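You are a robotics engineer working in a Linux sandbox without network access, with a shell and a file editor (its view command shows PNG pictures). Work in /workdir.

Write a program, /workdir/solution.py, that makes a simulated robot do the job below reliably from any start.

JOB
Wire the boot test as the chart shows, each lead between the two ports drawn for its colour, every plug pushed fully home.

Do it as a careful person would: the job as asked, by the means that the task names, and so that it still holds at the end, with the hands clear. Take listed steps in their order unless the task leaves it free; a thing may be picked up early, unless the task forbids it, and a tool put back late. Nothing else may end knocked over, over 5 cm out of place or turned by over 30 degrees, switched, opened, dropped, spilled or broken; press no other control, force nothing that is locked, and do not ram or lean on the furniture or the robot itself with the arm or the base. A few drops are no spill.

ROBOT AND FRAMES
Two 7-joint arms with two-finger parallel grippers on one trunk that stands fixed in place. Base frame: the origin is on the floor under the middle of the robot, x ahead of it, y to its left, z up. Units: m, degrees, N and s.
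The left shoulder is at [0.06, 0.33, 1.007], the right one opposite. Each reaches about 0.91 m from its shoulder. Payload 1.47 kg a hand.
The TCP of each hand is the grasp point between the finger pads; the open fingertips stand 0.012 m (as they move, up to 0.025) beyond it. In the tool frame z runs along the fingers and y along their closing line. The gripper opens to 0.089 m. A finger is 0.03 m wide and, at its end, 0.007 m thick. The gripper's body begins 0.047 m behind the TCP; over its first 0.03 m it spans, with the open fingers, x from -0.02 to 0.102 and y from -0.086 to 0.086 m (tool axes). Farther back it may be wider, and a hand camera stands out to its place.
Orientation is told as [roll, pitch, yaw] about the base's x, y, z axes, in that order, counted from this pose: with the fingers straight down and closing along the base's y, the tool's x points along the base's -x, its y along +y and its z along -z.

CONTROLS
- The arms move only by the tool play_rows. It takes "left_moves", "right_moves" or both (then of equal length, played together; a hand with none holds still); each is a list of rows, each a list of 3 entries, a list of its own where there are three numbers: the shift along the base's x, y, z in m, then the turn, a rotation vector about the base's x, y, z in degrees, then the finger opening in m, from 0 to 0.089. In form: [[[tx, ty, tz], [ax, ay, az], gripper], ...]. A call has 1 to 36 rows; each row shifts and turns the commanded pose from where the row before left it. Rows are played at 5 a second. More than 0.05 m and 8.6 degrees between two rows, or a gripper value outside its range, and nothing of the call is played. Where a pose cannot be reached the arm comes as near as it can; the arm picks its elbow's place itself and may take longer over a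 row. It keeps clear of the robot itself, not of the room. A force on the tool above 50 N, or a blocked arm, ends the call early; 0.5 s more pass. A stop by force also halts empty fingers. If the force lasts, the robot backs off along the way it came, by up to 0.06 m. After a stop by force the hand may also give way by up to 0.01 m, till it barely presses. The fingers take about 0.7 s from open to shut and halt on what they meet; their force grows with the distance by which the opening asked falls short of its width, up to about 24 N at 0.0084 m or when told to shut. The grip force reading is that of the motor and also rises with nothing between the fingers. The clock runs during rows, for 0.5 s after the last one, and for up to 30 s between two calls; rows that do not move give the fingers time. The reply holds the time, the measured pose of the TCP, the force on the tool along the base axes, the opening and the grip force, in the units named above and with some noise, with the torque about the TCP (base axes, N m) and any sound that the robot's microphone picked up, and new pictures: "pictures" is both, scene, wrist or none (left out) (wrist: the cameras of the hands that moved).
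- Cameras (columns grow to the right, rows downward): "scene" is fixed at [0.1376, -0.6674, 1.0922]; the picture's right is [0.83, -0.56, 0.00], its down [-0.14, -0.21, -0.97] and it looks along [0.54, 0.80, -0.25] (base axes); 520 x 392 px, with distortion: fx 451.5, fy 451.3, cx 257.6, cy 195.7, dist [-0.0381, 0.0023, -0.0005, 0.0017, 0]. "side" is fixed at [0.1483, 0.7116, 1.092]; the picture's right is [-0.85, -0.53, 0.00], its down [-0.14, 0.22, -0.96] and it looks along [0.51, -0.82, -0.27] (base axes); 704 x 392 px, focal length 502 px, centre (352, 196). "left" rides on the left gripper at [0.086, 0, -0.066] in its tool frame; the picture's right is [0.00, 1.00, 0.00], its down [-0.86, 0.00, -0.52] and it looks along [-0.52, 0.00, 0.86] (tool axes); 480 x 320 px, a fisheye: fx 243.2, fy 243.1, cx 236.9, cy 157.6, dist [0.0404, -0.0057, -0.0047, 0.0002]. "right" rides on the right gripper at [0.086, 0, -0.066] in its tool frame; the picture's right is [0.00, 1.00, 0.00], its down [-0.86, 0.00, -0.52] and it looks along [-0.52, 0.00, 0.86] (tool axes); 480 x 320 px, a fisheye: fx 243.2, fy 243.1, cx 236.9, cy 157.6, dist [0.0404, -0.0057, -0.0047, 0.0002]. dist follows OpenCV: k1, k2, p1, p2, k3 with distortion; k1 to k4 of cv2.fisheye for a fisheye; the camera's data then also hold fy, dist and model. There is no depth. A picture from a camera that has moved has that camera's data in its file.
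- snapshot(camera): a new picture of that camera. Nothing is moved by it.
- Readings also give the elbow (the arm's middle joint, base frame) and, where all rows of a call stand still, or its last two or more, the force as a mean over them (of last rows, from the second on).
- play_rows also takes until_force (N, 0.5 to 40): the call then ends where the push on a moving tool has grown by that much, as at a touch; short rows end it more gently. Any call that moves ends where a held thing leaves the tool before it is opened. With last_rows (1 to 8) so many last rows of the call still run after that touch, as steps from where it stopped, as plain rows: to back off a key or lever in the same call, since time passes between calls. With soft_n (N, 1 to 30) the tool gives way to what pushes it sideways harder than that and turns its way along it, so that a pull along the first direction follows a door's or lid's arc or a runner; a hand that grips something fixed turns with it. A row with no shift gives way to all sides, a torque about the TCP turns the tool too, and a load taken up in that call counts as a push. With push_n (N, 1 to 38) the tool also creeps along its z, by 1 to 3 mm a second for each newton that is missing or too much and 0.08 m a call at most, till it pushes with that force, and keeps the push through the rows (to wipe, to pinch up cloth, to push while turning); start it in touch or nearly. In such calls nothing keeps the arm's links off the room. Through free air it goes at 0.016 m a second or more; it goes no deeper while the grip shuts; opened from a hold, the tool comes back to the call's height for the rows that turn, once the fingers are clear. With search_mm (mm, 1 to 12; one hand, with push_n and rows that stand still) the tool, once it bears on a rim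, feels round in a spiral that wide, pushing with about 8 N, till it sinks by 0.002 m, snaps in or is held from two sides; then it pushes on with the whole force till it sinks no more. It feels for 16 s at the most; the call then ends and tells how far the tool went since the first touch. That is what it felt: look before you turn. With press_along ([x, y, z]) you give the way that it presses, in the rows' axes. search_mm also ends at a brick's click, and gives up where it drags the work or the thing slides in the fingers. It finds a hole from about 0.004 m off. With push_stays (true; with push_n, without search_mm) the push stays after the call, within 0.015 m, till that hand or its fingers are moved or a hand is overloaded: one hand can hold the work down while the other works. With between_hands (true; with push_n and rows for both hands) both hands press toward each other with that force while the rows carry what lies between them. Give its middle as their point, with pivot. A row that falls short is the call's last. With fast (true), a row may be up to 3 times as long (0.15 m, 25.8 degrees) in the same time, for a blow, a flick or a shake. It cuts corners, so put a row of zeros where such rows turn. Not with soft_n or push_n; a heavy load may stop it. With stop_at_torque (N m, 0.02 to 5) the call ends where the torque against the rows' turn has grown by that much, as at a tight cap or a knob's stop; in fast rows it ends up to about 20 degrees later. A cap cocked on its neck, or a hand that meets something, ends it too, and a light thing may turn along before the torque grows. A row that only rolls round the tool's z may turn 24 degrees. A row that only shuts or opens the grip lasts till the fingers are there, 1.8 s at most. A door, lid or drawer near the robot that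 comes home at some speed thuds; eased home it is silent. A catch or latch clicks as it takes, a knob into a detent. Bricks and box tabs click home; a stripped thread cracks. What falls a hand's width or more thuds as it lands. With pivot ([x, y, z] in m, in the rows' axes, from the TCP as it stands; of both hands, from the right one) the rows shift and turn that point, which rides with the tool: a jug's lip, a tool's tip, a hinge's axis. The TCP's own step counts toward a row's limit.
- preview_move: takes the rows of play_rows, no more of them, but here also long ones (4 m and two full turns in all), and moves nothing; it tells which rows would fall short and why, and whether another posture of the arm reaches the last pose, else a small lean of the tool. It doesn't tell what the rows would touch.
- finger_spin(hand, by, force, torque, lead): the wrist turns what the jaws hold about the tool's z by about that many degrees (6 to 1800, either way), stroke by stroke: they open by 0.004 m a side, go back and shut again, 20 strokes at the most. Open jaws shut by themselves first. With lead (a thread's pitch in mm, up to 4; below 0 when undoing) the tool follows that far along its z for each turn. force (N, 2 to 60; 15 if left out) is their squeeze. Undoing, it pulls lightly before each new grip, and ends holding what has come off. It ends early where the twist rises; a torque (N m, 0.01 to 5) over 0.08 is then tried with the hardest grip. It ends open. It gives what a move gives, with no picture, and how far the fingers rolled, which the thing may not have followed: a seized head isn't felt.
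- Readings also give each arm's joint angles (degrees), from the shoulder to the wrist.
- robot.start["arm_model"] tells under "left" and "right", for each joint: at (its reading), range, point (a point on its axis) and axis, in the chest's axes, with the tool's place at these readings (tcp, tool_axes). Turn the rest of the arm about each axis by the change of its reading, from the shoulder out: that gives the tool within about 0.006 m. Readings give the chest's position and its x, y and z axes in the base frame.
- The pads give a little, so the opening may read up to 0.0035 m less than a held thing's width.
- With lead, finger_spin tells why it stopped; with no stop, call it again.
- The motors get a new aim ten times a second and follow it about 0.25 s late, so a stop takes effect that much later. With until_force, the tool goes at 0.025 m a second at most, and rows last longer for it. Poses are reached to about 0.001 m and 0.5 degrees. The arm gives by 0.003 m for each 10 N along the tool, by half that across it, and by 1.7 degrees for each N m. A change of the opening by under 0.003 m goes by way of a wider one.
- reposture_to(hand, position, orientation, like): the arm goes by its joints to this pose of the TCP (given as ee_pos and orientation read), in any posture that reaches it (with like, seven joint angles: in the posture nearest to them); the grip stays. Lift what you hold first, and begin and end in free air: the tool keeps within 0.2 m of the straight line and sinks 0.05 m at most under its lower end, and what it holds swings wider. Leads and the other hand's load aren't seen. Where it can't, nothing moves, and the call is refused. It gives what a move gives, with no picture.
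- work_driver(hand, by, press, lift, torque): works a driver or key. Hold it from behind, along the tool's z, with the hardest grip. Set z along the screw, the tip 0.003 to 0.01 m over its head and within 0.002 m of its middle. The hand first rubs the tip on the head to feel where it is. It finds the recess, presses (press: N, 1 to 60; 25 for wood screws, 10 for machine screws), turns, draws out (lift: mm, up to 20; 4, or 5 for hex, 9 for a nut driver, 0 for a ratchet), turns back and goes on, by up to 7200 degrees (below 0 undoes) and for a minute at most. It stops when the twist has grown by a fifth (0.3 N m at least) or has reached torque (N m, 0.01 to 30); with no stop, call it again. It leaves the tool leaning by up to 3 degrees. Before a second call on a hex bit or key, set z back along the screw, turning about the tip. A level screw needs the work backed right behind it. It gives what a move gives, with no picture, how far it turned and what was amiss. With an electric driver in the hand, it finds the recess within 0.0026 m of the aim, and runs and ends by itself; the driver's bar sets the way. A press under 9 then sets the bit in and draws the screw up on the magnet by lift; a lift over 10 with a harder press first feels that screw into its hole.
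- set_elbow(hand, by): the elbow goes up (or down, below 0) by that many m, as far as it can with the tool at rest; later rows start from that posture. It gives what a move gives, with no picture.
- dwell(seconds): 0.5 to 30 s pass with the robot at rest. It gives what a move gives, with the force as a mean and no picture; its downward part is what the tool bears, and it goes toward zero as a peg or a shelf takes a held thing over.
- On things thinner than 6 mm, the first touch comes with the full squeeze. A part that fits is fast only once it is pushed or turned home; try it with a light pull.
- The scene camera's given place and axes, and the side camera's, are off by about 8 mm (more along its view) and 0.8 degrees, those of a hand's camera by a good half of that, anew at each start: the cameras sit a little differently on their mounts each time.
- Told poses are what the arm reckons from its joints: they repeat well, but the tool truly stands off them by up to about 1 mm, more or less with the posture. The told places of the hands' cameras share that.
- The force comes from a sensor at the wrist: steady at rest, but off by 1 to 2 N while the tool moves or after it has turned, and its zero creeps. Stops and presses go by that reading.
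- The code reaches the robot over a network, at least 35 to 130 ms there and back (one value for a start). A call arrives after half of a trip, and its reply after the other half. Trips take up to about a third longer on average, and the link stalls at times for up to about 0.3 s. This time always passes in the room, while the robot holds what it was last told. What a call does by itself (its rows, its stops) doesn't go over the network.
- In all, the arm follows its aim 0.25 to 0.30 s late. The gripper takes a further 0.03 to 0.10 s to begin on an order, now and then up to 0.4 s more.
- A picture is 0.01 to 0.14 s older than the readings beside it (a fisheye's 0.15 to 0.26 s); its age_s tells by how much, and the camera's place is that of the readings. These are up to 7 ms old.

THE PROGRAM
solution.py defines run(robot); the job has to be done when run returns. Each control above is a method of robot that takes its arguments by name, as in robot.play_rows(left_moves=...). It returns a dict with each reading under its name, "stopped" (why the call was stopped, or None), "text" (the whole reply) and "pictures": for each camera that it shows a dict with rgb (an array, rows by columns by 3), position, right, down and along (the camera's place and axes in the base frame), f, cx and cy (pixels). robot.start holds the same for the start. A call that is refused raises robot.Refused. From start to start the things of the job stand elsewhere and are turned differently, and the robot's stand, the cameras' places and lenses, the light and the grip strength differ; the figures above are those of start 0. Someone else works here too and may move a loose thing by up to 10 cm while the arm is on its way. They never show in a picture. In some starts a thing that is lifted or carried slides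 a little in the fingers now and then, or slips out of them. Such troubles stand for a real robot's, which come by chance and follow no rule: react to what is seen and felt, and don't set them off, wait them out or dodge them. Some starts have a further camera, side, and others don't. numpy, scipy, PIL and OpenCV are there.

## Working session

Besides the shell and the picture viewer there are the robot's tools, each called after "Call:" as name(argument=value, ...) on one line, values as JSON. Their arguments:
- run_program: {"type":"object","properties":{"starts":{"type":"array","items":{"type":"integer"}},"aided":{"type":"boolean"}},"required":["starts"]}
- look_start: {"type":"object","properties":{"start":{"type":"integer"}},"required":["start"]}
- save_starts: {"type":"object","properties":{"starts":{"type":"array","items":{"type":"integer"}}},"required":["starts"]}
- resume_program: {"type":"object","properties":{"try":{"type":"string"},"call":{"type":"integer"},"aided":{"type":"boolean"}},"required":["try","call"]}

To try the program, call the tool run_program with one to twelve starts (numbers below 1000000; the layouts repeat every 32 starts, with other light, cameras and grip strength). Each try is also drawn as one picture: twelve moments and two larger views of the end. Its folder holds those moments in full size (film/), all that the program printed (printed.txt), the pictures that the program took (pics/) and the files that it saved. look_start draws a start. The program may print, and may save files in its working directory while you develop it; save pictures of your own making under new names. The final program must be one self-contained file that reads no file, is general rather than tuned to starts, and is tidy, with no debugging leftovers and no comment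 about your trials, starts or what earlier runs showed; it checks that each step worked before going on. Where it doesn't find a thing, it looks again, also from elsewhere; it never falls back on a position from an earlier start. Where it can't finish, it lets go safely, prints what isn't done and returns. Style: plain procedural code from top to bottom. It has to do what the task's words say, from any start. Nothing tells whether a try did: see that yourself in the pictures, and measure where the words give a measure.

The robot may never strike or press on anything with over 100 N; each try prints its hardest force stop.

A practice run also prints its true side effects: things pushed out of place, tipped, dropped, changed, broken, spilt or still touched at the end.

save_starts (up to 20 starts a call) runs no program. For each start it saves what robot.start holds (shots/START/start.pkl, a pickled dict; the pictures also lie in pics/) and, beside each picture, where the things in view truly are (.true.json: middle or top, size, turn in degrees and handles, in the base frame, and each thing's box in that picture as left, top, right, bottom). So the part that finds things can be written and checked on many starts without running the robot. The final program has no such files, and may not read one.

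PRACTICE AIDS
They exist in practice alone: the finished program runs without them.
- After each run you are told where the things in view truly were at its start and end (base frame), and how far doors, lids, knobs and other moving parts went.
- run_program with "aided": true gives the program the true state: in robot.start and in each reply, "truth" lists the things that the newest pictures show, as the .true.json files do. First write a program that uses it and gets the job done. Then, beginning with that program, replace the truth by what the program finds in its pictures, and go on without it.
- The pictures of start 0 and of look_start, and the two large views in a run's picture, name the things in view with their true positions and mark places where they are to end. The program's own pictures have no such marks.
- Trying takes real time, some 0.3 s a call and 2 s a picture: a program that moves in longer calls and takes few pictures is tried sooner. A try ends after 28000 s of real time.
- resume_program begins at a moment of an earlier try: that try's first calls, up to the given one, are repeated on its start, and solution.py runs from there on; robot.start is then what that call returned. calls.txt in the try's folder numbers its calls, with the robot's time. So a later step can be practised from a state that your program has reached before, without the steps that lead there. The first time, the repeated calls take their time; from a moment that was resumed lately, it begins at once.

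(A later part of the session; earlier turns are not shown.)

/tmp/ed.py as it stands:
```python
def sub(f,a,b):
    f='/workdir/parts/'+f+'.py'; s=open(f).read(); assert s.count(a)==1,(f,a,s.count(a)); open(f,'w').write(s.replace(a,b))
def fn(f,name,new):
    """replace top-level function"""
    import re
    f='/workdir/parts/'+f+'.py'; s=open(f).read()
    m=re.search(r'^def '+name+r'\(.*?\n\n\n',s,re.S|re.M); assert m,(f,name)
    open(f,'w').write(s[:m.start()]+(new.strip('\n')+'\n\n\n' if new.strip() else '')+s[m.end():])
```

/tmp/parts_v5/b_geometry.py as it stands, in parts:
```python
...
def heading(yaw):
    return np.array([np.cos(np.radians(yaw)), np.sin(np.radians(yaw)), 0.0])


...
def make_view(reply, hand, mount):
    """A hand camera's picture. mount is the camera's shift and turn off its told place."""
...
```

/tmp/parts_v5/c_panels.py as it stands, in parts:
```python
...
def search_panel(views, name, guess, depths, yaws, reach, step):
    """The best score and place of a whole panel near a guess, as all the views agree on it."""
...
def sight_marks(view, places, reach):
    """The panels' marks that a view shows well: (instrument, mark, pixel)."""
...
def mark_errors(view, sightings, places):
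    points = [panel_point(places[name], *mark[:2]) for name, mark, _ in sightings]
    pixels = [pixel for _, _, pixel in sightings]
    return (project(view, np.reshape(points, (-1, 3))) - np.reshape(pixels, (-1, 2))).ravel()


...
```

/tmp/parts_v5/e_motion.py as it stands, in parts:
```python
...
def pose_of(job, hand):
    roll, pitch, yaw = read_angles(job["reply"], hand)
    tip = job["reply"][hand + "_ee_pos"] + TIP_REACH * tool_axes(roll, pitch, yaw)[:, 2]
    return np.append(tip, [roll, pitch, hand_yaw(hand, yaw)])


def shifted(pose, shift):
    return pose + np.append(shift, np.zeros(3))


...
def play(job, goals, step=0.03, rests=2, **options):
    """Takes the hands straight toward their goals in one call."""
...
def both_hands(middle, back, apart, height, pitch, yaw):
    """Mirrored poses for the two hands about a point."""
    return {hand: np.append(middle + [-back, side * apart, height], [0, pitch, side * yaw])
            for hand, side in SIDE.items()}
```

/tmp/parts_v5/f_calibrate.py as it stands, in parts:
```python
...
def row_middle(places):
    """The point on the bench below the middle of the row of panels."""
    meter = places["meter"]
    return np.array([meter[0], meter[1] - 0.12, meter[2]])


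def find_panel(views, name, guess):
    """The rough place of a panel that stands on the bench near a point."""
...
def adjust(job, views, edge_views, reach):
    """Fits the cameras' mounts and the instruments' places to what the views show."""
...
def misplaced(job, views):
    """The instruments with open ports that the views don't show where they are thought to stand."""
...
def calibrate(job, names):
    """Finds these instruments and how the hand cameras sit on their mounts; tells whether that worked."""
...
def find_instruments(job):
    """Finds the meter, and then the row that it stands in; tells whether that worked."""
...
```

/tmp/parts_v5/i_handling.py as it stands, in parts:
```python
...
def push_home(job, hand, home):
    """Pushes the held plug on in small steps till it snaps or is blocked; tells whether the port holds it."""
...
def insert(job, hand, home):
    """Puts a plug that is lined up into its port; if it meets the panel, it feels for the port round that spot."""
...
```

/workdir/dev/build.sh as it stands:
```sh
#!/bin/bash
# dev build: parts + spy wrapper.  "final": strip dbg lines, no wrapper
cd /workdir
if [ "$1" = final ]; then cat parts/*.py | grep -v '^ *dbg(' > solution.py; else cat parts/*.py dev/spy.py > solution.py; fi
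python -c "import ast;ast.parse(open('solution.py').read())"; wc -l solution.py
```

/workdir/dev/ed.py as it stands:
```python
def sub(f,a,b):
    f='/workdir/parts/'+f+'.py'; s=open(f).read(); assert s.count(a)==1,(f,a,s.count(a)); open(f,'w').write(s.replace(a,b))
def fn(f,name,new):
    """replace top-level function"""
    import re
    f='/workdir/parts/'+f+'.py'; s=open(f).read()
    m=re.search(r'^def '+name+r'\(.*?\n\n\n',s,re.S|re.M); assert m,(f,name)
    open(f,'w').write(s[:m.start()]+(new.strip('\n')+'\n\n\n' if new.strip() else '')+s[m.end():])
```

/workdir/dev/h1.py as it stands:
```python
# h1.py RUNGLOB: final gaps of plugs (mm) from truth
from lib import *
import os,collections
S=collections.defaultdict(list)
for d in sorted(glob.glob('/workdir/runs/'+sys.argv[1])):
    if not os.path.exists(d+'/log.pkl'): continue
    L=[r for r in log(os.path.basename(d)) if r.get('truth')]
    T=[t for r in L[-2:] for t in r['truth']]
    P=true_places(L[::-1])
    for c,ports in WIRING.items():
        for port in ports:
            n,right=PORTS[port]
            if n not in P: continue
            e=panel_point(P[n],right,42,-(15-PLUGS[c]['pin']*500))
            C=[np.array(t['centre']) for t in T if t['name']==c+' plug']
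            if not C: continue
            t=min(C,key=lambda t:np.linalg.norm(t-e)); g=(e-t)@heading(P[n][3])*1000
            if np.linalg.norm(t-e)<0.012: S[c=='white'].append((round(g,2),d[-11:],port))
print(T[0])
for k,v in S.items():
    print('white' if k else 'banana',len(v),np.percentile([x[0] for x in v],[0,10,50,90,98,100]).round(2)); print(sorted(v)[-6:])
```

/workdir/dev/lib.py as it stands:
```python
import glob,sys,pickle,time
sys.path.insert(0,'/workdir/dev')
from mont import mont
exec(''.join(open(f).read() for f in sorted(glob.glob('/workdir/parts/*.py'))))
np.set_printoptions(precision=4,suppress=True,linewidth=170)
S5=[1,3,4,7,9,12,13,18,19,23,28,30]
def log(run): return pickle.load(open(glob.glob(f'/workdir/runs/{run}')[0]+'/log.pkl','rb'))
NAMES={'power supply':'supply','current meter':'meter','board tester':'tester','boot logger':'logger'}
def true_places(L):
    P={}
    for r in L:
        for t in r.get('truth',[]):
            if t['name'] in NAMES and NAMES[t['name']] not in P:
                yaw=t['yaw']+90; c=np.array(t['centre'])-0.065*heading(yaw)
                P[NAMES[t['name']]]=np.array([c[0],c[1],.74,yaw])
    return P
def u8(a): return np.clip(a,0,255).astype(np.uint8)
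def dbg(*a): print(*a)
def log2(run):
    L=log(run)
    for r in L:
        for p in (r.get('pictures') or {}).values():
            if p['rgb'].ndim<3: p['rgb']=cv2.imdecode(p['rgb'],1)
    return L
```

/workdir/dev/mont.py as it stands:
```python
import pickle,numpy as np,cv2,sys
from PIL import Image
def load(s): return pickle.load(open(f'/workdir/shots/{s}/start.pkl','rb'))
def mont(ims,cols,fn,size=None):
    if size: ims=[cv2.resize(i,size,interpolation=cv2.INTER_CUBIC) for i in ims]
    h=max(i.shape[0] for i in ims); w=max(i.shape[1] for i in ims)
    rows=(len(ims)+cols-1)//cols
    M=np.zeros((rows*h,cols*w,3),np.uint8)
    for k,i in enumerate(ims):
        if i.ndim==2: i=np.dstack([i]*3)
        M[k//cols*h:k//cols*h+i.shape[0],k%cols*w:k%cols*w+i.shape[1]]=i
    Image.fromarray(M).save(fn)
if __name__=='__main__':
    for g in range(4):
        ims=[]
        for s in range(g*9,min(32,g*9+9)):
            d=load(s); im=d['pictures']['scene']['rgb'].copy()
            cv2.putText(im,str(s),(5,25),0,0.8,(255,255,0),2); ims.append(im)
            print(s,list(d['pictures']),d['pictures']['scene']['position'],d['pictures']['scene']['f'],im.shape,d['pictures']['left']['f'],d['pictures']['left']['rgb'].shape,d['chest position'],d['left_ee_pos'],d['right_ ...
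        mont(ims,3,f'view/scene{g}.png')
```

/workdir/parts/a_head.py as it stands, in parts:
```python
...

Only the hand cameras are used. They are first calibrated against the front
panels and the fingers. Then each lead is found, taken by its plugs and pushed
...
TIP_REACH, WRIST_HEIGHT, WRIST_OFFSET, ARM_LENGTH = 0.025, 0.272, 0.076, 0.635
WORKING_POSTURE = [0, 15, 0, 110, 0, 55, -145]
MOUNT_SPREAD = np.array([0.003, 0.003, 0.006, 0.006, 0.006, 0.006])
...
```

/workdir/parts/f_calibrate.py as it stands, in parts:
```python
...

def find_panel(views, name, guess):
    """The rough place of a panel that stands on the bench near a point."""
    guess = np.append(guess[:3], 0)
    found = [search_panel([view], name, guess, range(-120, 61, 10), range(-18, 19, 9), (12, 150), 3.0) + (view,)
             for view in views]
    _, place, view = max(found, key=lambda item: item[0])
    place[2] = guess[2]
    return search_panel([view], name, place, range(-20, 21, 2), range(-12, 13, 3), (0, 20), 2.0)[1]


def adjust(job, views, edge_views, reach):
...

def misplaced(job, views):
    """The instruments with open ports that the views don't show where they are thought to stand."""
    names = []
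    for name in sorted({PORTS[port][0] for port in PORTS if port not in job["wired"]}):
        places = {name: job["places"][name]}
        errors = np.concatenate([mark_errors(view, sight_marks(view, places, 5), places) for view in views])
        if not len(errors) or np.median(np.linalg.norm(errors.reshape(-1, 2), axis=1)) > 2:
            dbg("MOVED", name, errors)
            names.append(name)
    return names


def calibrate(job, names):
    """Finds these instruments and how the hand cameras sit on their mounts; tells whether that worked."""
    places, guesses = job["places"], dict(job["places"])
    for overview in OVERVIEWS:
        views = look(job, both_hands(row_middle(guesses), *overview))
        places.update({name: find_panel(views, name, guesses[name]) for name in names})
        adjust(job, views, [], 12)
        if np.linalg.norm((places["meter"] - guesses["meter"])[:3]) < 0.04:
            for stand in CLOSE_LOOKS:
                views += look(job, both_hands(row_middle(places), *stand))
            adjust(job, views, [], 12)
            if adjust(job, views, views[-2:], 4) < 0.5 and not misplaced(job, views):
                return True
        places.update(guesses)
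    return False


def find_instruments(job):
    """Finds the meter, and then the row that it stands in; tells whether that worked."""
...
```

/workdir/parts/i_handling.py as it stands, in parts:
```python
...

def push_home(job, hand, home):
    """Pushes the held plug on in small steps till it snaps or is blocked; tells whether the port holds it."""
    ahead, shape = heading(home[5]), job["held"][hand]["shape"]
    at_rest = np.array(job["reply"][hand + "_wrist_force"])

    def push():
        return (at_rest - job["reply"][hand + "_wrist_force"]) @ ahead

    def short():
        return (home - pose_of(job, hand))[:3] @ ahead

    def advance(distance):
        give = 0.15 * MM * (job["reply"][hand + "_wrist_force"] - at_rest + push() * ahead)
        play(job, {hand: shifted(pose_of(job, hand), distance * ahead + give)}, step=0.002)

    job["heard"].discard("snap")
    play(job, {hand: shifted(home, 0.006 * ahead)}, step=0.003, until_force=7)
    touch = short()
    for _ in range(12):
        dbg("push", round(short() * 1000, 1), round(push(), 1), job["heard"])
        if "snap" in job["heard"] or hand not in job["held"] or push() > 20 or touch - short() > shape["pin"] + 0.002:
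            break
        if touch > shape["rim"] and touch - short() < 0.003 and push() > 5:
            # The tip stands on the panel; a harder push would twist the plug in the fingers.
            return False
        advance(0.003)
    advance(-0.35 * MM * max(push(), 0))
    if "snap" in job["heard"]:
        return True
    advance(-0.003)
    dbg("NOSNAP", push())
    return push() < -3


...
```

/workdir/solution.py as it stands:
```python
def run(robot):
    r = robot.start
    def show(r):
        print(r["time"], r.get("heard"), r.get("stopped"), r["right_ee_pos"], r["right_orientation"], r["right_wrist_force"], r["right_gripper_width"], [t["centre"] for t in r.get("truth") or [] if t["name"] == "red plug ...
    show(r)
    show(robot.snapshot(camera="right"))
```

```bash
cd /workdir/dev; cat > /tmp/e.py <<'P'
from ed import *
fn('i_handling','push_home','''def push_home(job, hand, home):
    """Pushes the held plug on in small steps till it snaps or is blocked; tells whether the port holds it."""
    ahead, shape = heading(home[5]), job["held"][hand]["shape"]
    at_rest = np.array(job["reply"][hand + "_wrist_force"])

    def push():
        return (at_rest - job["reply"][hand + "_wrist_force"]) @ ahead

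    def short():
        return (home - pose_of(job, hand))[:3] @ ahead

    def advance(distance):
        give = 0.15 * MM * (job["reply"][hand + "_wrist_force"] - at_rest + push() * ahead)
        play(job, {hand: shifted(pose_of(job, hand), distance * ahead + give)}, step=0.002)

    job["heard"].discard("snap")
    play(job, {hand: shifted(home, 0.006 * ahead)}, step=0.003, until_force=7)
    touch = short()
    for _ in range(14):
        dbg("push", round(short() * 1000, 1), round(push(), 1), job["heard"])
        if "snap" in job["heard"] or hand not in job["held"] or push() > 20 or touch - short() > shape["pin"] + 0.01:
            break
        if touch > shape["rim"] and touch - short() < 0.003 and push() > 5:
            # The tip stands on the panel; a harder push would twist the plug in the fingers.
            return False
        advance(0.003)
    # The snap comes a little before the port's bottom. Without a snap, a light pull tells whether the plug is in.
    advance(ARM_GIVE * ((13.5 if "snap" in job["heard"] else -12) - push()))
    dbg("firm" if "snap" in job["heard"] else "NOSNAP", round(short() * 1000, 1), round(push(), 1))
    holds = "snap" in job["heard"] or push() < -3
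    advance(-ARM_GIVE * push())
    return holds
''')
sub('a_head','''WORKING_POSTURE =''','''# How far the arm gives for each newton.
ARM_GIVE = 0.00035
WORKING_POSTURE =''')
fn('f_calibrate','find_panel','''def find_panel(views, name, guess):
    """The rough place of a panel that stands on the bench near a point; of the views' finds, the best borne out."""
    guess, finds = np.append(guess[:3], 0), []
    for view in views:
        score, place = search_panel([view], name, guess, range(-120, 61, 10), range(-18, 19, 9), (12, 150), 3.0)
        place[2] = guess[2]
        _, place = search_panel([view], name, place, range(-20, 21, 2), range(-12, 13, 3), (0, 20), 2.0)
        finds.append((score + 0.1 * sum(len(sight_marks(each, {name: place}, 12)) for each in views), place))
    return max(finds, key=lambda item: item[0])[1]
''')
fn('f_calibrate','misplaced','''def misplaced(job, views, least):
    """The instruments with open ports whose marks aren't seen, at least so often, where they are thought to be."""
    names = []
    for name in sorted({PORTS[port][0] for port in PORTS if port not in job["wired"]}):
        places = {name: job["places"][name]}
        errors = np.concatenate([mark_errors(view, sight_marks(view, places, 5), places) for view in views])
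        if len(errors) < 2 * least or np.median(np.linalg.norm(errors.reshape(-1, 2), axis=1)) > 2:
            dbg("MOVED", name, errors)
            names.append(name)
    return names
''')
fn('f_calibrate','calibrate','''def calibrate(job, names):
    """Finds these instruments and how the hand cameras sit on their mounts; tells whether that worked."""
    places, guesses, mounts = job["places"], dict(job["places"]), job["mounts"]
    for overview in OVERVIEWS:
        job["mounts"] = {hand: mount.copy() for hand, mount in mounts.items()}
        views = look(job, both_hands(row_middle(guesses), *overview))
        places.update({name: find_panel(views, name, guesses[name]) for name in names})
        adjust(job, views, [], 12)
        if np.linalg.norm((places["meter"] - guesses["meter"])[:3]) < 0.04:
            for stand in CLOSE_LOOKS:
                views += look(job, both_hands(row_middle(places), *stand))
            adjust(job, views, [], 12)
            if adjust(job, views, views[-2:], 4) < 0.5 and not misplaced(job, views, 4):
                return True
        places.update(guesses)
    job["mounts"] = mounts
    return False
''')
sub('h_order','misplaced(job, views)','misplaced(job, views, 1)')
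P
python /tmp/e.py; cat > f3.py <<'P'
# f3.py RUNGLOB : offline calibrate, with sighting counts
import lib,os
from lib import *
from multiprocessing import Pool
def one(d):
    L=[r for r in log2(os.path.basename(d)) if 'n' in r]; T=true_places(L)
    rs=[r for r in L if r.get('pictures') and ('calibrate' in r.get('who','') or 'find_instr' in r.get('who','')) and 'survey' not in r['who']]
    rs=rs[:1]+rs[-4:]; R=rs[1:]
    job=dict(mounts={h:np.zeros(6) for h in HANDS},wired=set())
    def look(job,goals):
        r=rs.pop(0); return [make_view(r,h,job['mounts'][h]) for h in goals]
    lib.look=look; t=time.time()
    try: ok=lib.find_instruments(job)
    except IndexError: ok='RETRY'
    e=np.array([(job['places'][n]-T[n])*[1000,1000,1000,1] for n in T])
    V=[make_view(r,h,job['mounts'][h]) for r in R for h in HANDS]
    c=min(sum(len(sight_marks(v,{n:job['places'][n]},5)) for v in V) for n in PANELS)
    return '%s %s %.1f n%d'%(d[-8:],ok,np.abs(e).max(),c)
if __name__=='__main__':
    cv2.setNumThreads(1)
    with Pool(2) as P:
        print(' | '.join(P.imap(one,sorted(glob.glob('/workdir/runs/'+sys.argv[1])))))
P
cat > /tmp/q.py <<'P'
import sys; sys.path.insert(0,'/workdir/dev')
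from lib import *
L={r['n']:r for r in log2('025_start150') if 'n' in r}
for n in (222,234):
  s=L[222]['state']
  V=[make_view(L[n],h,s['mounts'][h]) for h in HANDS]
  for name in PANELS: print(name,find_panel(V,name,s['places'][name]))
P
python /tmp/q.py; time python f3.py '01[678]*'
```

```text
supply [0.6499 0.2445 0.74   0.    ]
meter [0.6497 0.1122 0.74   0.    ]
tester [ 0.6318 -0.0405  0.74    0.    ]
logger [  0.6442  -0.1852   0.74   -15.    ]
supply [0.6479 0.2426 0.74   0.    ]
meter [0.6497 0.1122 0.74   0.    ]
tester [ 0.6296 -0.0408  0.74   -3.    ]
logger [  0.6427  -0.1819   0.74   -15.    ]
_start65 True 0.5 n12 | _start66 True 1.1 n12 | _start67 True 0.9 n11 | _start68 True 0.5 n12 | _start69 True 0.9 n12 | _start70 True 1.1 n11 | _start71 True 1.4 n12 | _start72 True 0.6 n12 | _start73 True 0.6 n11 | _start74 True 1.4 n11 | _start75 True 0.7 n12 | _start76 True 1.2 n12 | _start71 True 1.0 n12 | _start77 True 1.1 n12 | _start78 True 1.4 n10 | _start79 True 1.8 n11 | _start80 True 0.5 n12 | _start81 True 1.6 n12 | _start82 True 0.9 n12 | _start83 True 1.1 n12 | _start84 True 1.6 n12 | _start85 True 1.2 n11 | _start86 True 0.7 n12 | _start87 True 1.2 n12 | start103 True 0.9 n12 | start108 True 0.8 n11 | _start86 True 0.8 n12 | _start88 True 1.3 n12 | _start89 True 0.8 n11 | _start90 True 1.0 n11 | _start91 True 0.7 n12 | _start92 True 0.4 n12 | _start93 True 1.5 n11 | _start94 True 0.9 n11 | _start95 True 1.0 n12 | _start96 True 0.9 n12
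real	4m26.395s
user	8m34.675s
sys	0m7.981s
```

```bash
cd /workdir; dev/build.sh
```

```text
1428 solution.py
```

Call:
run_program(starts=[182,214,163,141,172,128,132,134,136,137], aided=true)

```text
start 182: the program ran to its end; ended at 381 s after 185 calls; force stops 0; side effects: none; picture: runs/027_start182/film.png
truly, at the start (base frame, m): red lead middle [0.612, 0.087, 0.742]; red plug middle [0.613, 0.253, 0.746], turned 0.0 degrees; red plug middle [0.611, -0.079, 0.746], turned 180.0 degrees; yellow lead middle [0.578, -0.018, 0.742]; yellow plug middle [0.575, 0.148, 0.746], turned 1.0 degrees; yellow plug middle [0.581, -0.184, 0.746], turned -179.0 degrees; white lead middle [0.533, 0.055, 0.742]; white plug middle [0.534, 0.218, 0.744], turned 0.0 degrees; white plug middle [0.533, -0.107, 0.744], turned -180.0 degrees; black lead middle [0.501, -0.08, 0.742]; black plug middle [0.466, 0.164, 0.746], turned 9.0 degrees; black plug middle [0.54, -0.324, 0.746], turned -171.0 degrees; current meter middle [0.715, 0.112, 0.788], turned -90.0 degrees; power supply middle [0.715, 0.245, 0.795], turned -90.0 degrees; board tester middle [0.715, -0.041, 0.782], turned -90.0 degrees
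truly, at the end (base frame, m): red lead middle [0.549, 0.183, 0.77]; red plug middle [0.643, 0.217, 0.782], turned -90.0 degrees; red plug middle [0.642, 0.14, 0.782], turned -90.0 degrees; yellow lead middle [0.549, 0.042, 0.775]; yellow plug middle [0.643, 0.084, 0.782], turned -90.0 degrees; yellow plug middle [0.643, 0.013, 0.782], turned -90.0 degrees; white lead middle [0.541, -0.119, 0.78]; white plug middle [0.639, -0.094, 0.782], turned -93.0 degrees; white plug middle [0.623, -0.178, 0.782], turned -104.0 degrees; black lead middle [0.539, 0.113, 0.759]; black plug middle [0.643, 0.273, 0.782], turned -90.0 degrees; black plug middle [0.643, -0.041, 0.782], turned -90.0 degrees; boot logger middle [0.696, -0.198, 0.788], turned -105.0 degrees; address label middle [0.68, -0.335, 0.815], turned -90.0 degrees; power supply middle [0.715, 0.245, 0.795], turned -90.0 degrees; current meter middle [0.715, 0.112, 0.788], turned -90.0 degrees
truly, parts that move: brown mailer left inner wall turns from 90 (shut) to 0 (open) degrees: -0 at the start, -0 to -0 on the way, -0 at the end; brown mailer left wall top turns from 90 (shut) to 0 (open) degrees: -0 at the start, -0 to -0 on the way, -0 at the end; brown mailer left outer wall turns from 90 (shut) to 0 (open) degrees: -0 at the start, -0 to -0 on the way, -0 at the end; brown mailer left front ear turns from 90 (shut) to 0 (open) degrees: -0 at the start, -0 to -0 on the way, -0 at the end
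All eight plugs are home.

start 214: the program ran to its end; ended at 406 s after 200 calls; force stops 0; side effects: none; picture: runs/027_start214/film.png
truly, at the start (base frame, m): red lead middle [0.612, 0.087, 0.742]; red plug middle [0.613, 0.253, 0.746], turned 0.0 degrees; red plug middle [0.611, -0.079, 0.746], turned 180.0 degrees; yellow lead middle [0.578, -0.018, 0.742]; yellow plug middle [0.575, 0.148, 0.746], turned 1.0 degrees; yellow plug middle [0.581, -0.184, 0.746], turned -179.0 degrees; white lead middle [0.533, 0.055, 0.742]; white plug middle [0.534, 0.218, 0.744], turned 0.0 degrees; white plug middle [0.533, -0.107, 0.744], turned -180.0 degrees; black lead middle [0.501, -0.08, 0.742]; black plug middle [0.466, 0.164, 0.746], turned 9.0 degrees; black plug middle [0.54, -0.324, 0.746], turned -171.0 degrees; boot logger middle [0.696, -0.198, 0.788], turned -105.0 degrees; address label middle [0.68, -0.335, 0.815], turned -90.0 degrees; power supply middle [0.715, 0.245, 0.795], turned -90.0 degrees; current meter middle [0.715, 0.112, 0.788], turned -90.0 degrees
truly, at the end (base frame, m): red lead middle [0.549, 0.183, 0.77]; red plug middle [0.643, 0.217, 0.782], turned -90.0 degrees; red plug middle [0.643, 0.14, 0.782], turned -90.0 degrees; yellow lead middle [0.549, 0.042, 0.775]; yellow plug middle [0.643, 0.084, 0.782], turned -90.0 degrees; yellow plug middle [0.643, 0.013, 0.782], turned -90.0 degrees; white lead middle [0.546, -0.124, 0.778]; white plug middle [0.639, -0.094, 0.782], turned -93.0 degrees; white plug middle [0.633, -0.181, 0.782], turned -105.0 degrees; black lead middle [0.539, 0.112, 0.759]; black plug middle [0.643, 0.273, 0.782], turned -90.0 degrees; black plug middle [0.643, -0.041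, 0.782], turned -90.0 degrees; boot logger middle [0.706, -0.201, 0.788], turned -105.0 degrees; address label middle [0.68, -0.335, 0.815], turned -90.0 degrees; power supply middle [0.715, 0.245, 0.795], turned -90.0 degrees; current meter middle [0.715, 0.112, 0.788], turned -90.0 degrees
truly, parts that move: brown mailer left inner wall turns from 90 (shut) to 0 (open) degrees: -0 at the start, -0 to -0 on the way, -0 at the end; brown mailer left wall top turns from 90 (shut) to 0 (open) degrees: -0 at the start, -0 to -0 on the way, -0 at the end; brown mailer left outer wall turns from 90 (shut) to 0 (open) degrees: -0 at the start, -0 to -0 on the way, -0 at the end; brown mailer left front ear turns from 90 (shut) to 0 (open) degrees: -0 at the start, -0 to -0 on the way, -0 at the end
All eight plugs are home.

start 163: the program ran to its end; ended at 475 s after 228 calls; force stops 0; side effects: none; picture: runs/027_start163/film.png
truly, at the start (base frame, m): red lead middle [0.599, 0.077, 0.742]; red plug middle [0.656, 0.232, 0.746], turned -15.0 degrees; red plug middle [0.534, -0.075, 0.746], turned 159.0 degrees; yellow lead middle [0.617, 0.107, 0.744]; yellow plug middle [0.618, 0.272, 0.746], turned -2.0 degrees; yellow plug middle [0.613, -0.059, 0.746], turned 177.0 degrees; white lead middle [0.565, 0.025, 0.744]; white plug middle [0.578, 0.187, 0.744], turned -5.0 degrees; white plug middle [0.55, -0.137, 0.744], turned 174.0 degrees; black lead middle [0.517, -0.001, 0.742]; black plug middle [0.493, 0.243, 0.746], turned 8.0 degrees; black plug middle [0.561, -0.244, 0.746], turned -172.0 degrees; current meter middle [0.765, 0.162, 0.788], turned -90.0 degrees
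truly, at the end (base frame, m): red lead middle [0.6, 0.238, 0.77]; red plug middle [0.693, 0.267, 0.782], turned -90.0 degrees; red plug middle [0.693, 0.19, 0.782], turned -90.0 degrees; yellow lead middle [0.599, 0.093, 0.77]; yellow plug middle [0.693, 0.134, 0.782], turned -90.0 degrees; yellow plug middle [0.693, 0.063, 0.782], turned -90.0 degrees; white lead middle [0.583, -0.073, 0.771]; white plug middle [0.69, -0.045, 0.782], turned -90.0 degrees; white plug middle [0.653, -0.131, 0.782], turned -100.0 degrees; black lead middle [0.588, 0.161, 0.758]; black plug middle [0.693, 0.323, 0.782], turned -90.0 degrees; black plug middle [0.693, 0.009, 0.782], turned -90.0 degrees; boot logger middle [0.728, -0.145, 0.788], turned -100.0 degrees; address label middle [0.73, -0.285, 0.815], turned -90.0 degrees; power supply middle [0.765, 0.295, 0.795], turned -90.0 degrees; current meter middle [0.765, 0.162, 0.788], turned -90.0 degrees
truly, parts that move: brown mailer left inner wall turns from 90 (shut) to 0 (open) degrees: -0 at the start, -0 to -0 on the way, -0 at the end; brown mailer left front ear turns from 90 (shut) to 0 (open) degrees: -0 at the start, -0 to -0 on the way, -0 at the end; brown mailer left wall top turns from 90 (shut) to 0 (open) degrees: -0 at the start, -0 to -0 on the way, -0 at the end
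All eight plugs are home.

start 141: the program ran to its end; ended at 497 s after 238 calls; force stops 0; side effects: none; picture: runs/027_start141/film.png
truly, at the start (base frame, m): red lead middle [0.512, 0.116, 0.744]; red plug middle [0.517, 0.282, 0.746], turned 1.0 degrees; red plug middle [0.469, -0.042, 0.746], turned 154.0 degrees; yellow lead middle [0.543, -0.009, 0.742]; yellow plug middle [0.574, 0.154, 0.746], turned -11.0 degrees; yellow plug middle [0.511, -0.172, 0.746], turned 168.0 degrees; white lead middle [0.492, -0.098, 0.742]; white plug middle [0.489, 0.065, 0.744], turned 0.0 degrees; white plug middle [0.496, -0.261, 0.744], turned -179.0 degrees; black lead middle [0.465, -0.019, 0.743]; black plug middle [0.533, 0.216, 0.746], turned -12.0 degrees; black plug middle [0.423, -0.263, 0.746], turned 167.0 degrees; power supply middle [0.665, 0.245, 0.795], turned -90.0 degrees; current meter middle [0.665, 0.112, 0.788], turned -90.0 degrees; address label middle [0.63, -0.335, 0.815], turned -90.0 degrees; boot logger middle [0.658, -0.198, 0.788], turned -100.0 degrees
truly, at the end (base frame, m): red lead middle [0.499, 0.181, 0.77]; red plug middle [0.593, 0.217, 0.782], turned -90.0 degrees; red plug middle [0.593, 0.14, 0.782], turned -90.0 degrees; yellow lead middle [0.499, 0.042, 0.769]; yellow plug middle [0.593, 0.084, 0.782], turned -90.0 degrees; yellow plug middle [0.593, 0.013, 0.782], turned -90.0 degrees; white lead middle [0.496, -0.131, 0.772]; white plug middle [0.59, -0.095, 0.782], turned -90.0 degrees; white plug middle [0.584, -0.184, 0.782], turned -100.0 degrees; black lead middle [0.488, 0.114, 0.759]; black plug middle [0.593, 0.273, 0.782], turned -90.0 degrees; black plug middle [0.593,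 -0.041, 0.782], turned -90.0 degrees; boot logger middle [0.658, -0.198, 0.788], turned -100.0 degrees; address label middle [0.63, -0.335, 0.815], turned -90.0 degrees; power supply middle [0.665, 0.245, 0.795], turned -90.0 degrees; current meter middle [0.665, 0.112, 0.788], turned -90.0 degrees
truly, parts that move: brown mailer left inner wall turns from 90 (shut) to 0 (open) degrees: -0 at the start, -0 to -0 on the way, -0 at the end; brown mailer left wall top turns from 90 (shut) to 0 (open) degrees: -0 at the start, -0 to -0 on the way, -0 at the end
All eight plugs are home.

start 172: the program ran to its end; ended at 470 s after 228 calls; force stops 0; side effects: none; picture: runs/027_start172/film.png
truly, at the start (base frame, m): red lead middle [0.644, 0.052, 0.743]; red plug middle [0.633, 0.217, 0.746], turned 1.0 degrees; red plug middle [0.673, -0.111, 0.75], turned -165.0 degrees; yellow lead middle [0.672, -0.102, 0.742]; yellow plug middle [0.675, 0.064, 0.746], turned -1.0 degrees; yellow plug middle [0.668, -0.268, 0.746], turned 179.0 degrees; white lead middle [0.626, -0.04, 0.742]; white plug middle [0.607, 0.122, 0.744], turned 8.0 degrees; white plug middle [0.649, -0.2, 0.744], turned -169.0 degrees; black lead middle [0.574, -0.056, 0.742]; black plug middle [0.584, 0.189, 0.746], turned -2.0 degrees; black plug middle [0.564, -0.302, 0.746], turned 178.0 degrees; address label middle [0.73, -0.385, 0.815], turned -90.0 degrees; boot logger middle [0.765, -0.231, 0.788], turned -90.0 degrees; power supply middle [0.765, 0.195, 0.795], turned -90.0 degrees; brown mailer left inner wall middle [0.597, -0.477, 0.741], turned to -0.0 degrees (shut 90.0, open 0.0)
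truly, at the end (base frame, m): red lead middle [0.599, 0.132, 0.77]; red plug middle [0.693, 0.167, 0.782], turned -90.0 degrees; red plug middle [0.693, 0.09, 0.782], turned -90.0 degrees; yellow lead middle [0.599, -0.006, 0.77]; yellow plug middle [0.693, 0.034, 0.782], turned -90.0 degrees; yellow plug middle [0.693, -0.037, 0.782], turned -90.0 degrees; white lead middle [0.6, -0.188, 0.77]; white plug middle [0.689, -0.145, 0.782], turned -91.0 degrees; white plug middle [0.69, -0.231, 0.782], turned -90.0 degrees; black lead middle [0.589, 0.062, 0.759]; black plug middle [0.693, 0.223, 0.782], turned -90.0 degrees; black plug middle [0.693, -0.091, 0.782], turned -90.0 degrees; address label middle [0.73, -0.385, 0.815], turned -90.0 degrees; boot logger middle [0.766, -0.231, 0.788], turned -90.0 degrees; power supply middle [0.765, 0.195, 0.795], turned -90.0 degrees; current meter middle [0.765, 0.062, 0.788], turned -90.0 degrees
truly, parts that move: brown mailer left inner wall turns from 90 (shut) to 0 (open) degrees: -0 at the start, -0 to -0 on the way, -0 at the end; brown mailer left wall top turns from 90 (shut) to 0 (open) degrees: -0 at the start, -0 to -0 on the way, -0 at the end; brown mailer left front ear turns from 90 (shut) to 0 (open) degrees: -0 at the start, -0 to -0 on the way, -0 at the end
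All eight plugs are home.

start 128: the program ran to its end; ended at 553 s after 287 calls; force stops 0; side effects: none; picture: runs/027_start128/film.png
truly, at the start (base frame, m): red lead middle [0.643, 0.083, 0.742]; red plug middle [0.637, 0.249, 0.746], turned 2.0 degrees; red plug middle [0.65, -0.083, 0.746], turned -178.0 degrees; yellow lead middle [0.637, -0.08, 0.742]; yellow plug middle [0.612, 0.084, 0.746], turned 9.0 degrees; yellow plug middle [0.661, -0.244, 0.746], turned -171.0 degrees; white lead middle [0.595, 0.028, 0.742]; white plug middle [0.607, 0.19, 0.744], turned -5.0 degrees; white plug middle [0.582, -0.134, 0.744], turned 175.0 degrees; black lead middle [0.494, 0.036, 0.742]; black plug middle [0.491, 0.282, 0.746], turned 1.0 degrees; black plug middle [0.497, -0.21, 0.746], turned -179.0 degrees; power supply middle [0.747, 0.252, 0.795], turned -90.0 degrees; back rest middle [0.725, 0.475, 0.79], turned -90.0 degrees; back rest middle [0.773, 0.475, 0.79], turned -90.0 degrees; current meter middle [0.765, 0.112, 0.788], turned -90.0 degrees
truly, at the end (base frame, m): red lead middle [0.59, 0.183, 0.77]; red plug middle [0.674, 0.224, 0.782], turned -90.0 degrees; red plug middle [0.693, 0.14, 0.782], turned -90.0 degrees; yellow lead middle [0.598, 0.047, 0.771]; yellow plug middle [0.693, 0.085, 0.782], turned -90.0 degrees; yellow plug middle [0.693, 0.012, 0.782], turned -89.0 degrees; white lead middle [0.596, -0.134, 0.772]; white plug middle [0.69, -0.096, 0.782], turned -90.0 degrees; white plug middle [0.683, -0.18, 0.782], turned -93.0 degrees; black lead middle [0.582, 0.114, 0.759]; black plug middle [0.675, 0.28, 0.782], turned -90.0 degrees; black plug middle [0.693, -0.042, 0.782], turned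 -90.0 degrees; power supply middle [0.747, 0.252, 0.795], turned -90.0 degrees; boot logger middle [0.758, -0.184, 0.788], turned -93.0 degrees; address label middle [0.73, -0.335, 0.815], turned -90.0 degrees; current meter middle [0.765, 0.112, 0.788], turned -90.0 degrees
truly, parts that move: brown mailer left inner wall turns from 90 (shut) to 0 (open) degrees: -0 at the start, -0 to -0 on the way, -0 at the end; brown mailer left wall top turns from 90 (shut) to 0 (open) degrees: -0 at the start, -0 to -0 on the way, -0 at the end
All eight plugs are home.

start 132: the program ran to its end; ended at 476 s after 229 calls; force stops 0; side effects: none; picture: runs/027_start132/film.png
truly, at the start (base frame, m): red lead middle [0.571, -0.065, 0.742]; red plug middle [0.522, 0.093, 0.746], turned 17.0 degrees; red plug middle [0.621, -0.223, 0.746], turned -163.0 degrees; yellow lead middle [0.583, -0.168, 0.744]; yellow plug middle [0.573, -0.003, 0.746], turned 4.0 degrees; yellow plug middle [0.596, -0.334, 0.746], turned -175.0 degrees; white lead middle [0.489, -0.204, 0.742]; white plug middle [0.49, -0.042, 0.744], turned 0.0 degrees; white plug middle [0.487, -0.367, 0.744], turned 180.0 degrees; black lead middle [0.444, -0.22, 0.742]; black plug middle [0.425, 0.025, 0.746], turned 4.0 degrees; black plug middle [0.463, -0.465, 0.746], turned -176.0 degrees; power supply middle [0.697, 0.1, 0.795], turned -87.0 degrees; current meter middle [0.715, -0.038, 0.788], turned -90.0 degrees; back rest middle [0.675, 0.325, 0.79], turned -90.0 degrees; back rest middle [0.723, 0.325, 0.79], turned -90.0 degrees
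truly, at the end (base frame, m): red lead middle [0.54, 0.024, 0.77]; red plug middle [0.627, 0.068, 0.782], turned -87.0 degrees; red plug middle [0.643, -0.01, 0.782], turned -90.0 degrees; yellow lead middle [0.549, -0.107, 0.77]; yellow plug middle [0.643, -0.066, 0.782], turned -90.0 degrees; yellow plug middle [0.643, -0.137, 0.782], turned -90.0 degrees; white lead middle [0.551, -0.294, 0.765]; white plug middle [0.639, -0.245, 0.782], turned -90.0 degrees; white plug middle [0.639, -0.331, 0.782], turned -90.0 degrees; black lead middle [0.528, -0.042, 0.759]; black plug middle [0.624, 0.123, 0.782], turned -87.0 degrees; black plug middle [0.643, -0.191, 0.782], turned -90.0 degrees; power supply middle [0.697, 0.1, 0.795], turned -87.0 degrees; address label middle [0.68, -0.485, 0.815], turned -90.0 degrees; boot logger middle [0.715, -0.331, 0.788], turned -90.0 degrees; current meter middle [0.715, -0.038, 0.788], turned -90.0 degrees
truly, parts that move: brown mailer left inner wall turns from 90 (shut) to 0 (open) degrees: -0 at the start, -0 to -0 on the way, -0 at the end; brown mailer left wall top turns from 90 (shut) to 0 (open) degrees: -0 at the start, -0 to -0 on the way, -0 at the end; brown mailer left outer wall turns from 90 (shut) to 0 (open) degrees: -0 at the start, -0 to -0 on the way, -0 at the end; brown mailer left front ear turns from 90 (shut) to 0 (open) degrees: -0 at the start, -0 to -0 on the way, -0 at the end
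All eight plugs are home.

start 134: the program ran to its end; ended at 419 s after 211 calls; force stops 0; side effects: none; picture: runs/027_start134/film.png
truly, at the start (base frame, m): red lead middle [0.513, 0.018, 0.742]; red plug middle [0.534, 0.182, 0.746], turned -7.0 degrees; red plug middle [0.493, -0.147, 0.746], turned 173.0 degrees; yellow lead middle [0.565, -0.085, 0.742]; yellow plug middle [0.549, 0.08, 0.746], turned 7.0 degrees; yellow plug middle [0.588, -0.249, 0.746], turned -165.0 degrees; white lead middle [0.582, -0.012, 0.742]; white plug middle [0.572, 0.15, 0.744], turned 3.0 degrees; white plug middle [0.6, -0.173, 0.744], turned -170.0 degrees; black lead middle [0.432, -0.071, 0.742]; black plug middle [0.433, 0.174, 0.746], turned 0.0 degrees; black plug middle [0.431, -0.318, 0.746], turned 180.0 degrees; power supply middle [0.715, 0.195, 0.795], turned -90.0 degrees; current meter middle [0.715, 0.062, 0.788], turned -90.0 degrees; boot logger middle [0.708, -0.239, 0.788], turned -89.0 degrees; address label middle [0.68, -0.385, 0.815], turned -90.0 degrees
truly, at the end (base frame, m): red lead middle [0.549, 0.132, 0.77]; red plug middle [0.643, 0.167, 0.782], turned -90.0 degrees; red plug middle [0.643, 0.09, 0.782], turned -90.0 degrees; yellow lead middle [0.549, -0.007, 0.77]; yellow plug middle [0.643, 0.034, 0.782], turned -90.0 degrees; yellow plug middle [0.643, -0.037, 0.782], turned -90.0 degrees; white lead middle [0.546, -0.191, 0.772]; white plug middle [0.64, -0.145, 0.782], turned -90.0 degrees; white plug middle [0.633, -0.24, 0.782], turned -89.0 degrees; black lead middle [0.539, 0.061, 0.759]; black plug middle [0.643, 0.223, 0.782], turned -90.0 degrees; black plug middle [0.643, -0.091,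 0.782], turned -91.0 degrees; address label middle [0.68, -0.385, 0.815], turned -90.0 degrees; boot logger middle [0.708, -0.239, 0.788], turned -89.0 degrees; power supply middle [0.715, 0.195, 0.795], turned -90.0 degrees; current meter middle [0.715, 0.062, 0.788], turned -90.0 degrees
truly, parts that move: brown mailer left inner wall turns from 90 (shut) to 0 (open) degrees: -0 at the start, -0 to -0 on the way, -0 at the end; brown mailer left wall top turns from 90 (shut) to 0 (open) degrees: -0 at the start, -0 to -0 on the way, -0 at the end; brown mailer left front ear turns from 90 (shut) to 0 (open) degrees: -0 at the start, -0 to -0 on the way, -0 at the end
All eight plugs are home.

start 136: the program ran to its end; ended at 488 s after 247 calls; force stops 0; side effects: none; picture: runs/027_start136/film.png
truly, at the start (base frame, m): red lead middle [0.606, -0.04, 0.742]; red plug middle [0.601, 0.126, 0.746], turned 2.0 degrees; red plug middle [0.611, -0.206, 0.746], turned -178.0 degrees; yellow lead middle [0.558, -0.062, 0.742]; yellow plug middle [0.549, 0.103, 0.746], turned 3.0 degrees; yellow plug middle [0.567, -0.228, 0.746], turned -177.0 degrees; white lead middle [0.567, -0.249, 0.742]; white plug middle [0.511, -0.097, 0.744], turned 20.0 degrees; white plug middle [0.624, -0.402, 0.744], turned -160.0 degrees; black lead middle [0.434, -0.182, 0.742]; black plug middle [0.423, 0.064, 0.746], turned 3.0 degrees; black plug middle [0.446, -0.428, 0.746], turned -177.0 degrees; current meter middle [0.715, 0.012, 0.788], turned -90.0 degrees; power supply middle [0.715, 0.145, 0.795], turned -90.0 degrees; address label middle [0.68, -0.435, 0.815], turned -90.0 degrees
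truly, at the end (base frame, m): red lead middle [0.549, 0.081, 0.77]; red plug middle [0.643, 0.117, 0.782], turned -90.0 degrees; red plug middle [0.643, 0.04, 0.782], turned -90.0 degrees; yellow lead middle [0.549, -0.056, 0.77]; yellow plug middle [0.643, -0.016, 0.782], turned -90.0 degrees; yellow plug middle [0.643, -0.087, 0.782], turned -90.0 degrees; white lead middle [0.547, -0.234, 0.769]; white plug middle [0.639, -0.195, 0.782], turned -90.0 degrees; white plug middle [0.635, -0.281, 0.782], turned -95.0 degrees; black lead middle [0.538, 0.012, 0.759]; black plug middle [0.643, 0.173, 0.782], turned -90.0 degrees; black plug middle [0.643, -0.141, 0.782], turned -90.0 degrees; address label middle [0.68, -0.435, 0.815], turned -90.0 degrees; boot logger middle [0.71, -0.289, 0.788], turned -96.0 degrees; power supply middle [0.715, 0.145, 0.795], turned -90.0 degrees; current meter middle [0.715, 0.012, 0.788], turned -90.0 degrees
truly, parts that move: brown mailer left inner wall turns from 90 (shut) to 0 (open) degrees: -0 at the start, -0 to -0 on the way, -0 at the end; brown mailer left wall top turns from 90 (shut) to 0 (open) degrees: -0 at the start, -0 to -0 on the way, -0 at the end; brown mailer left outer wall turns from 90 (shut) to 0 (open) degrees: -0 at the start, -0 to -0 on the way, -0 at the end; brown mailer left front ear turns from 90 (shut) to 0 (open) degrees: -0 at the start, -0 to -0 on the way, -0 at the end
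All eight plugs are home.

start 137: the program ran to its end; ended at 525 s after 258 calls; force stops 0; side effects: none; picture: runs/027_start137/film.png
truly, at the start (base frame, m): red lead middle [0.564, -0.058, 0.745]; red plug middle [0.535, 0.106, 0.746], turned 6.0 degrees; red plug middle [0.622, -0.213, 0.746], turned -156.0 degrees; yellow lead middle [0.581, -0.189, 0.743]; yellow plug middle [0.563, -0.024, 0.746], turned 2.0 degrees; yellow plug middle [0.611, -0.352, 0.746], turned -170.0 degrees; white lead middle [0.517, -0.248, 0.742]; white plug middle [0.483, -0.089, 0.744], turned 12.0 degrees; white plug middle [0.552, -0.407, 0.744], turned -168.0 degrees; black lead middle [0.55, -0.201, 0.742]; black plug middle [0.517, 0.042, 0.746], turned 10.0 degrees; black plug middle [0.603, -0.442, 0.746], turned -170.0 degrees; power supply middle [0.715, 0.095, 0.795], turned -90.0 degrees; current meter middle [0.715, -0.038, 0.788], turned -90.0 degrees; boot logger middle [0.707, -0.339, 0.788], turned -91.0 degrees; address label middle [0.68, -0.485, 0.815], turned -90.0 degrees
truly, at the end (base frame, m): red lead middle [0.549, 0.031, 0.77]; red plug middle [0.643, 0.067, 0.782], turned -90.0 degrees; red plug middle [0.643, -0.01, 0.782], turned -90.0 degrees; yellow lead middle [0.549, -0.107, 0.769]; yellow plug middle [0.643, -0.066, 0.782], turned -90.0 degrees; yellow plug middle [0.643, -0.137, 0.782], turned -90.0 degrees; white lead middle [0.546, -0.29, 0.767]; white plug middle [0.639, -0.244, 0.783], turned -92.0 degrees; white plug middle [0.631, -0.337, 0.782], turned -91.0 degrees; black lead middle [0.538, -0.037, 0.758]; black plug middle [0.643, 0.123, 0.782], turned -90.0 degrees; black plug middle [0.643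, -0.191, 0.782], turned -90.0 degrees; boot logger middle [0.707, -0.339, 0.788], turned -91.0 degrees; address label middle [0.68, -0.485, 0.815], turned -90.0 degrees; power supply middle [0.715, 0.095, 0.795], turned -90.0 degrees; current meter middle [0.715, -0.038, 0.788], turned -90.0 degrees
truly, parts that move: brown mailer left inner wall turns from 90 (shut) to 0 (open) degrees: -0 at the start, -0 to -0 on the way, -0 at the end; brown mailer left wall top turns from 90 (shut) to 0 (open) degrees: -0 at the start, -0 to -0 on the way, -0 at the end; brown mailer left outer wall turns from 90 (shut) to 0 (open) degrees: -0 at the start, -0 to -0 on the way, -0 at the end; brown mailer left front ear turns from 90 (shut) to 0 (open) degrees: -0 at the start, -0 to -0 on the way, -0 at the end
All eight plugs are home.
```

```bash
cd /workdir; python dev/sum.py '027*' | cut -c1-420; cd dev; python h1.py '027*' | tail -4 | cut -c1-200; python /dev/stdin <<'P'
import sys; sys.path.insert(0,'/workdir/dev')
from lib import *
import os
F=[];M=[]
for d in sorted(glob.glob('/workdir/runs/027*')):
    L=log(os.path.basename(d))
    F+=[float(r['note'].split()[2]) for r in L if r.get('note','').startswith('firm')]
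    M.append((d[-3:],round(max(np.linalg.norm(r[h+'_wrist_force']) for r in L if 'n' in r for h in HANDS)), sorted({r['heard'] for r in L if r.get('heard')})))
print(np.percentile(F,[0,10,50,90,100])); print(M)
P
```

```text
027_start128 11:y 80:y(l) 103:w>r 129:r 180:w [198 inhand [-2.7, -0.4, -2.6] -90.0 89 0.0173] [206 NOSNAP 3.2 -2.2] [214 NOSNAP 5.9 2.3] 240:b
027_start132 12:y>rw 38:r 81:w 120:w(r) 143:y 186:b
027_start134 11:y 54:w>r 80:r 123:w 168:b [198 inhand [0.9, 0.2, 2.6] -91.0 92 0.0125]
027_start136 11:y>rw 37:r 83:w(rc) 99:w 138:w(r) 161:y 204:b
027_start137 12:y>rw [23 pinch F12] 38:b>rwy 64:r 110:w 148:w(r) [158 inhand [-0.3, 0.9, 2.7] -90.0 83 0.0172] 172:b 214:y
027_start141 11:y>rw 37:b>rwy 64:r 108:w 152:y [163 pinch F9] 195:b
027_start163 11:y 55:w>r 81:r 119:r(l) 141:w 185:b
027_start172 11:r>ywb [22 pinch F11] 37:y [48 pinch F11] [55 inhand [0.1, 0.1, 2.1] -89.0 90 0.012] 80:w 120:w(r) [130 inhand [-0.8, 0.5, 2.6] -90.0 88 0.0171] 142:b 184:r
027_start182 11:y 54:w 99:r 142:b
027_start214 11:y 54:w [90-91 logger moved [3, 0, 0]] [92-93 logger moved [5, -2, 0]] 102:r [107 pinch F10] [133 inhand [1.8, -0.5, 0.3] -90.0 91 0.0128] 145:b [190 MOVED logger []] [194 UNSEEN] [196 UNSEEN]
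banana 60 [-0.42  0.    0.    0.    1.    1.  ]
[(np.float64(-0.0), '27_start214', 'tester +'), (np.float64(-0.0), '27_start214', 'tester -'), (np.float64(1.0), '27_start128', 'supply +'), (np.float64(1.0), '27_start128', 'tester +'), (np.float64(1
white 20 [-0.5  -0.5   0.5   0.5   0.69  0.79]
[(np.float64(0.5), '27_start172', 'logger DATA'), (np.float64(0.5), '27_start172', 'tester DATA'), (np.float64(0.5), '27_start182', 'tester DATA'), (np.float64(0.5), '27_start214', 'tester DATA'), (np
[ 8.5   8.9  10.8  12.52 14.1 ]
[('128', 23, ['snap']), ('132', 13, ['snap']), ('134', 14, ['snap']), ('136', 13, ['snap']), ('137', 14, ['snap']), ('141', 14, ['snap']), ('163', 14, ['snap']), ('172', 15, ['snap']), ('182', 15, ['snap']), ('214', 16, ['snap'])]
```

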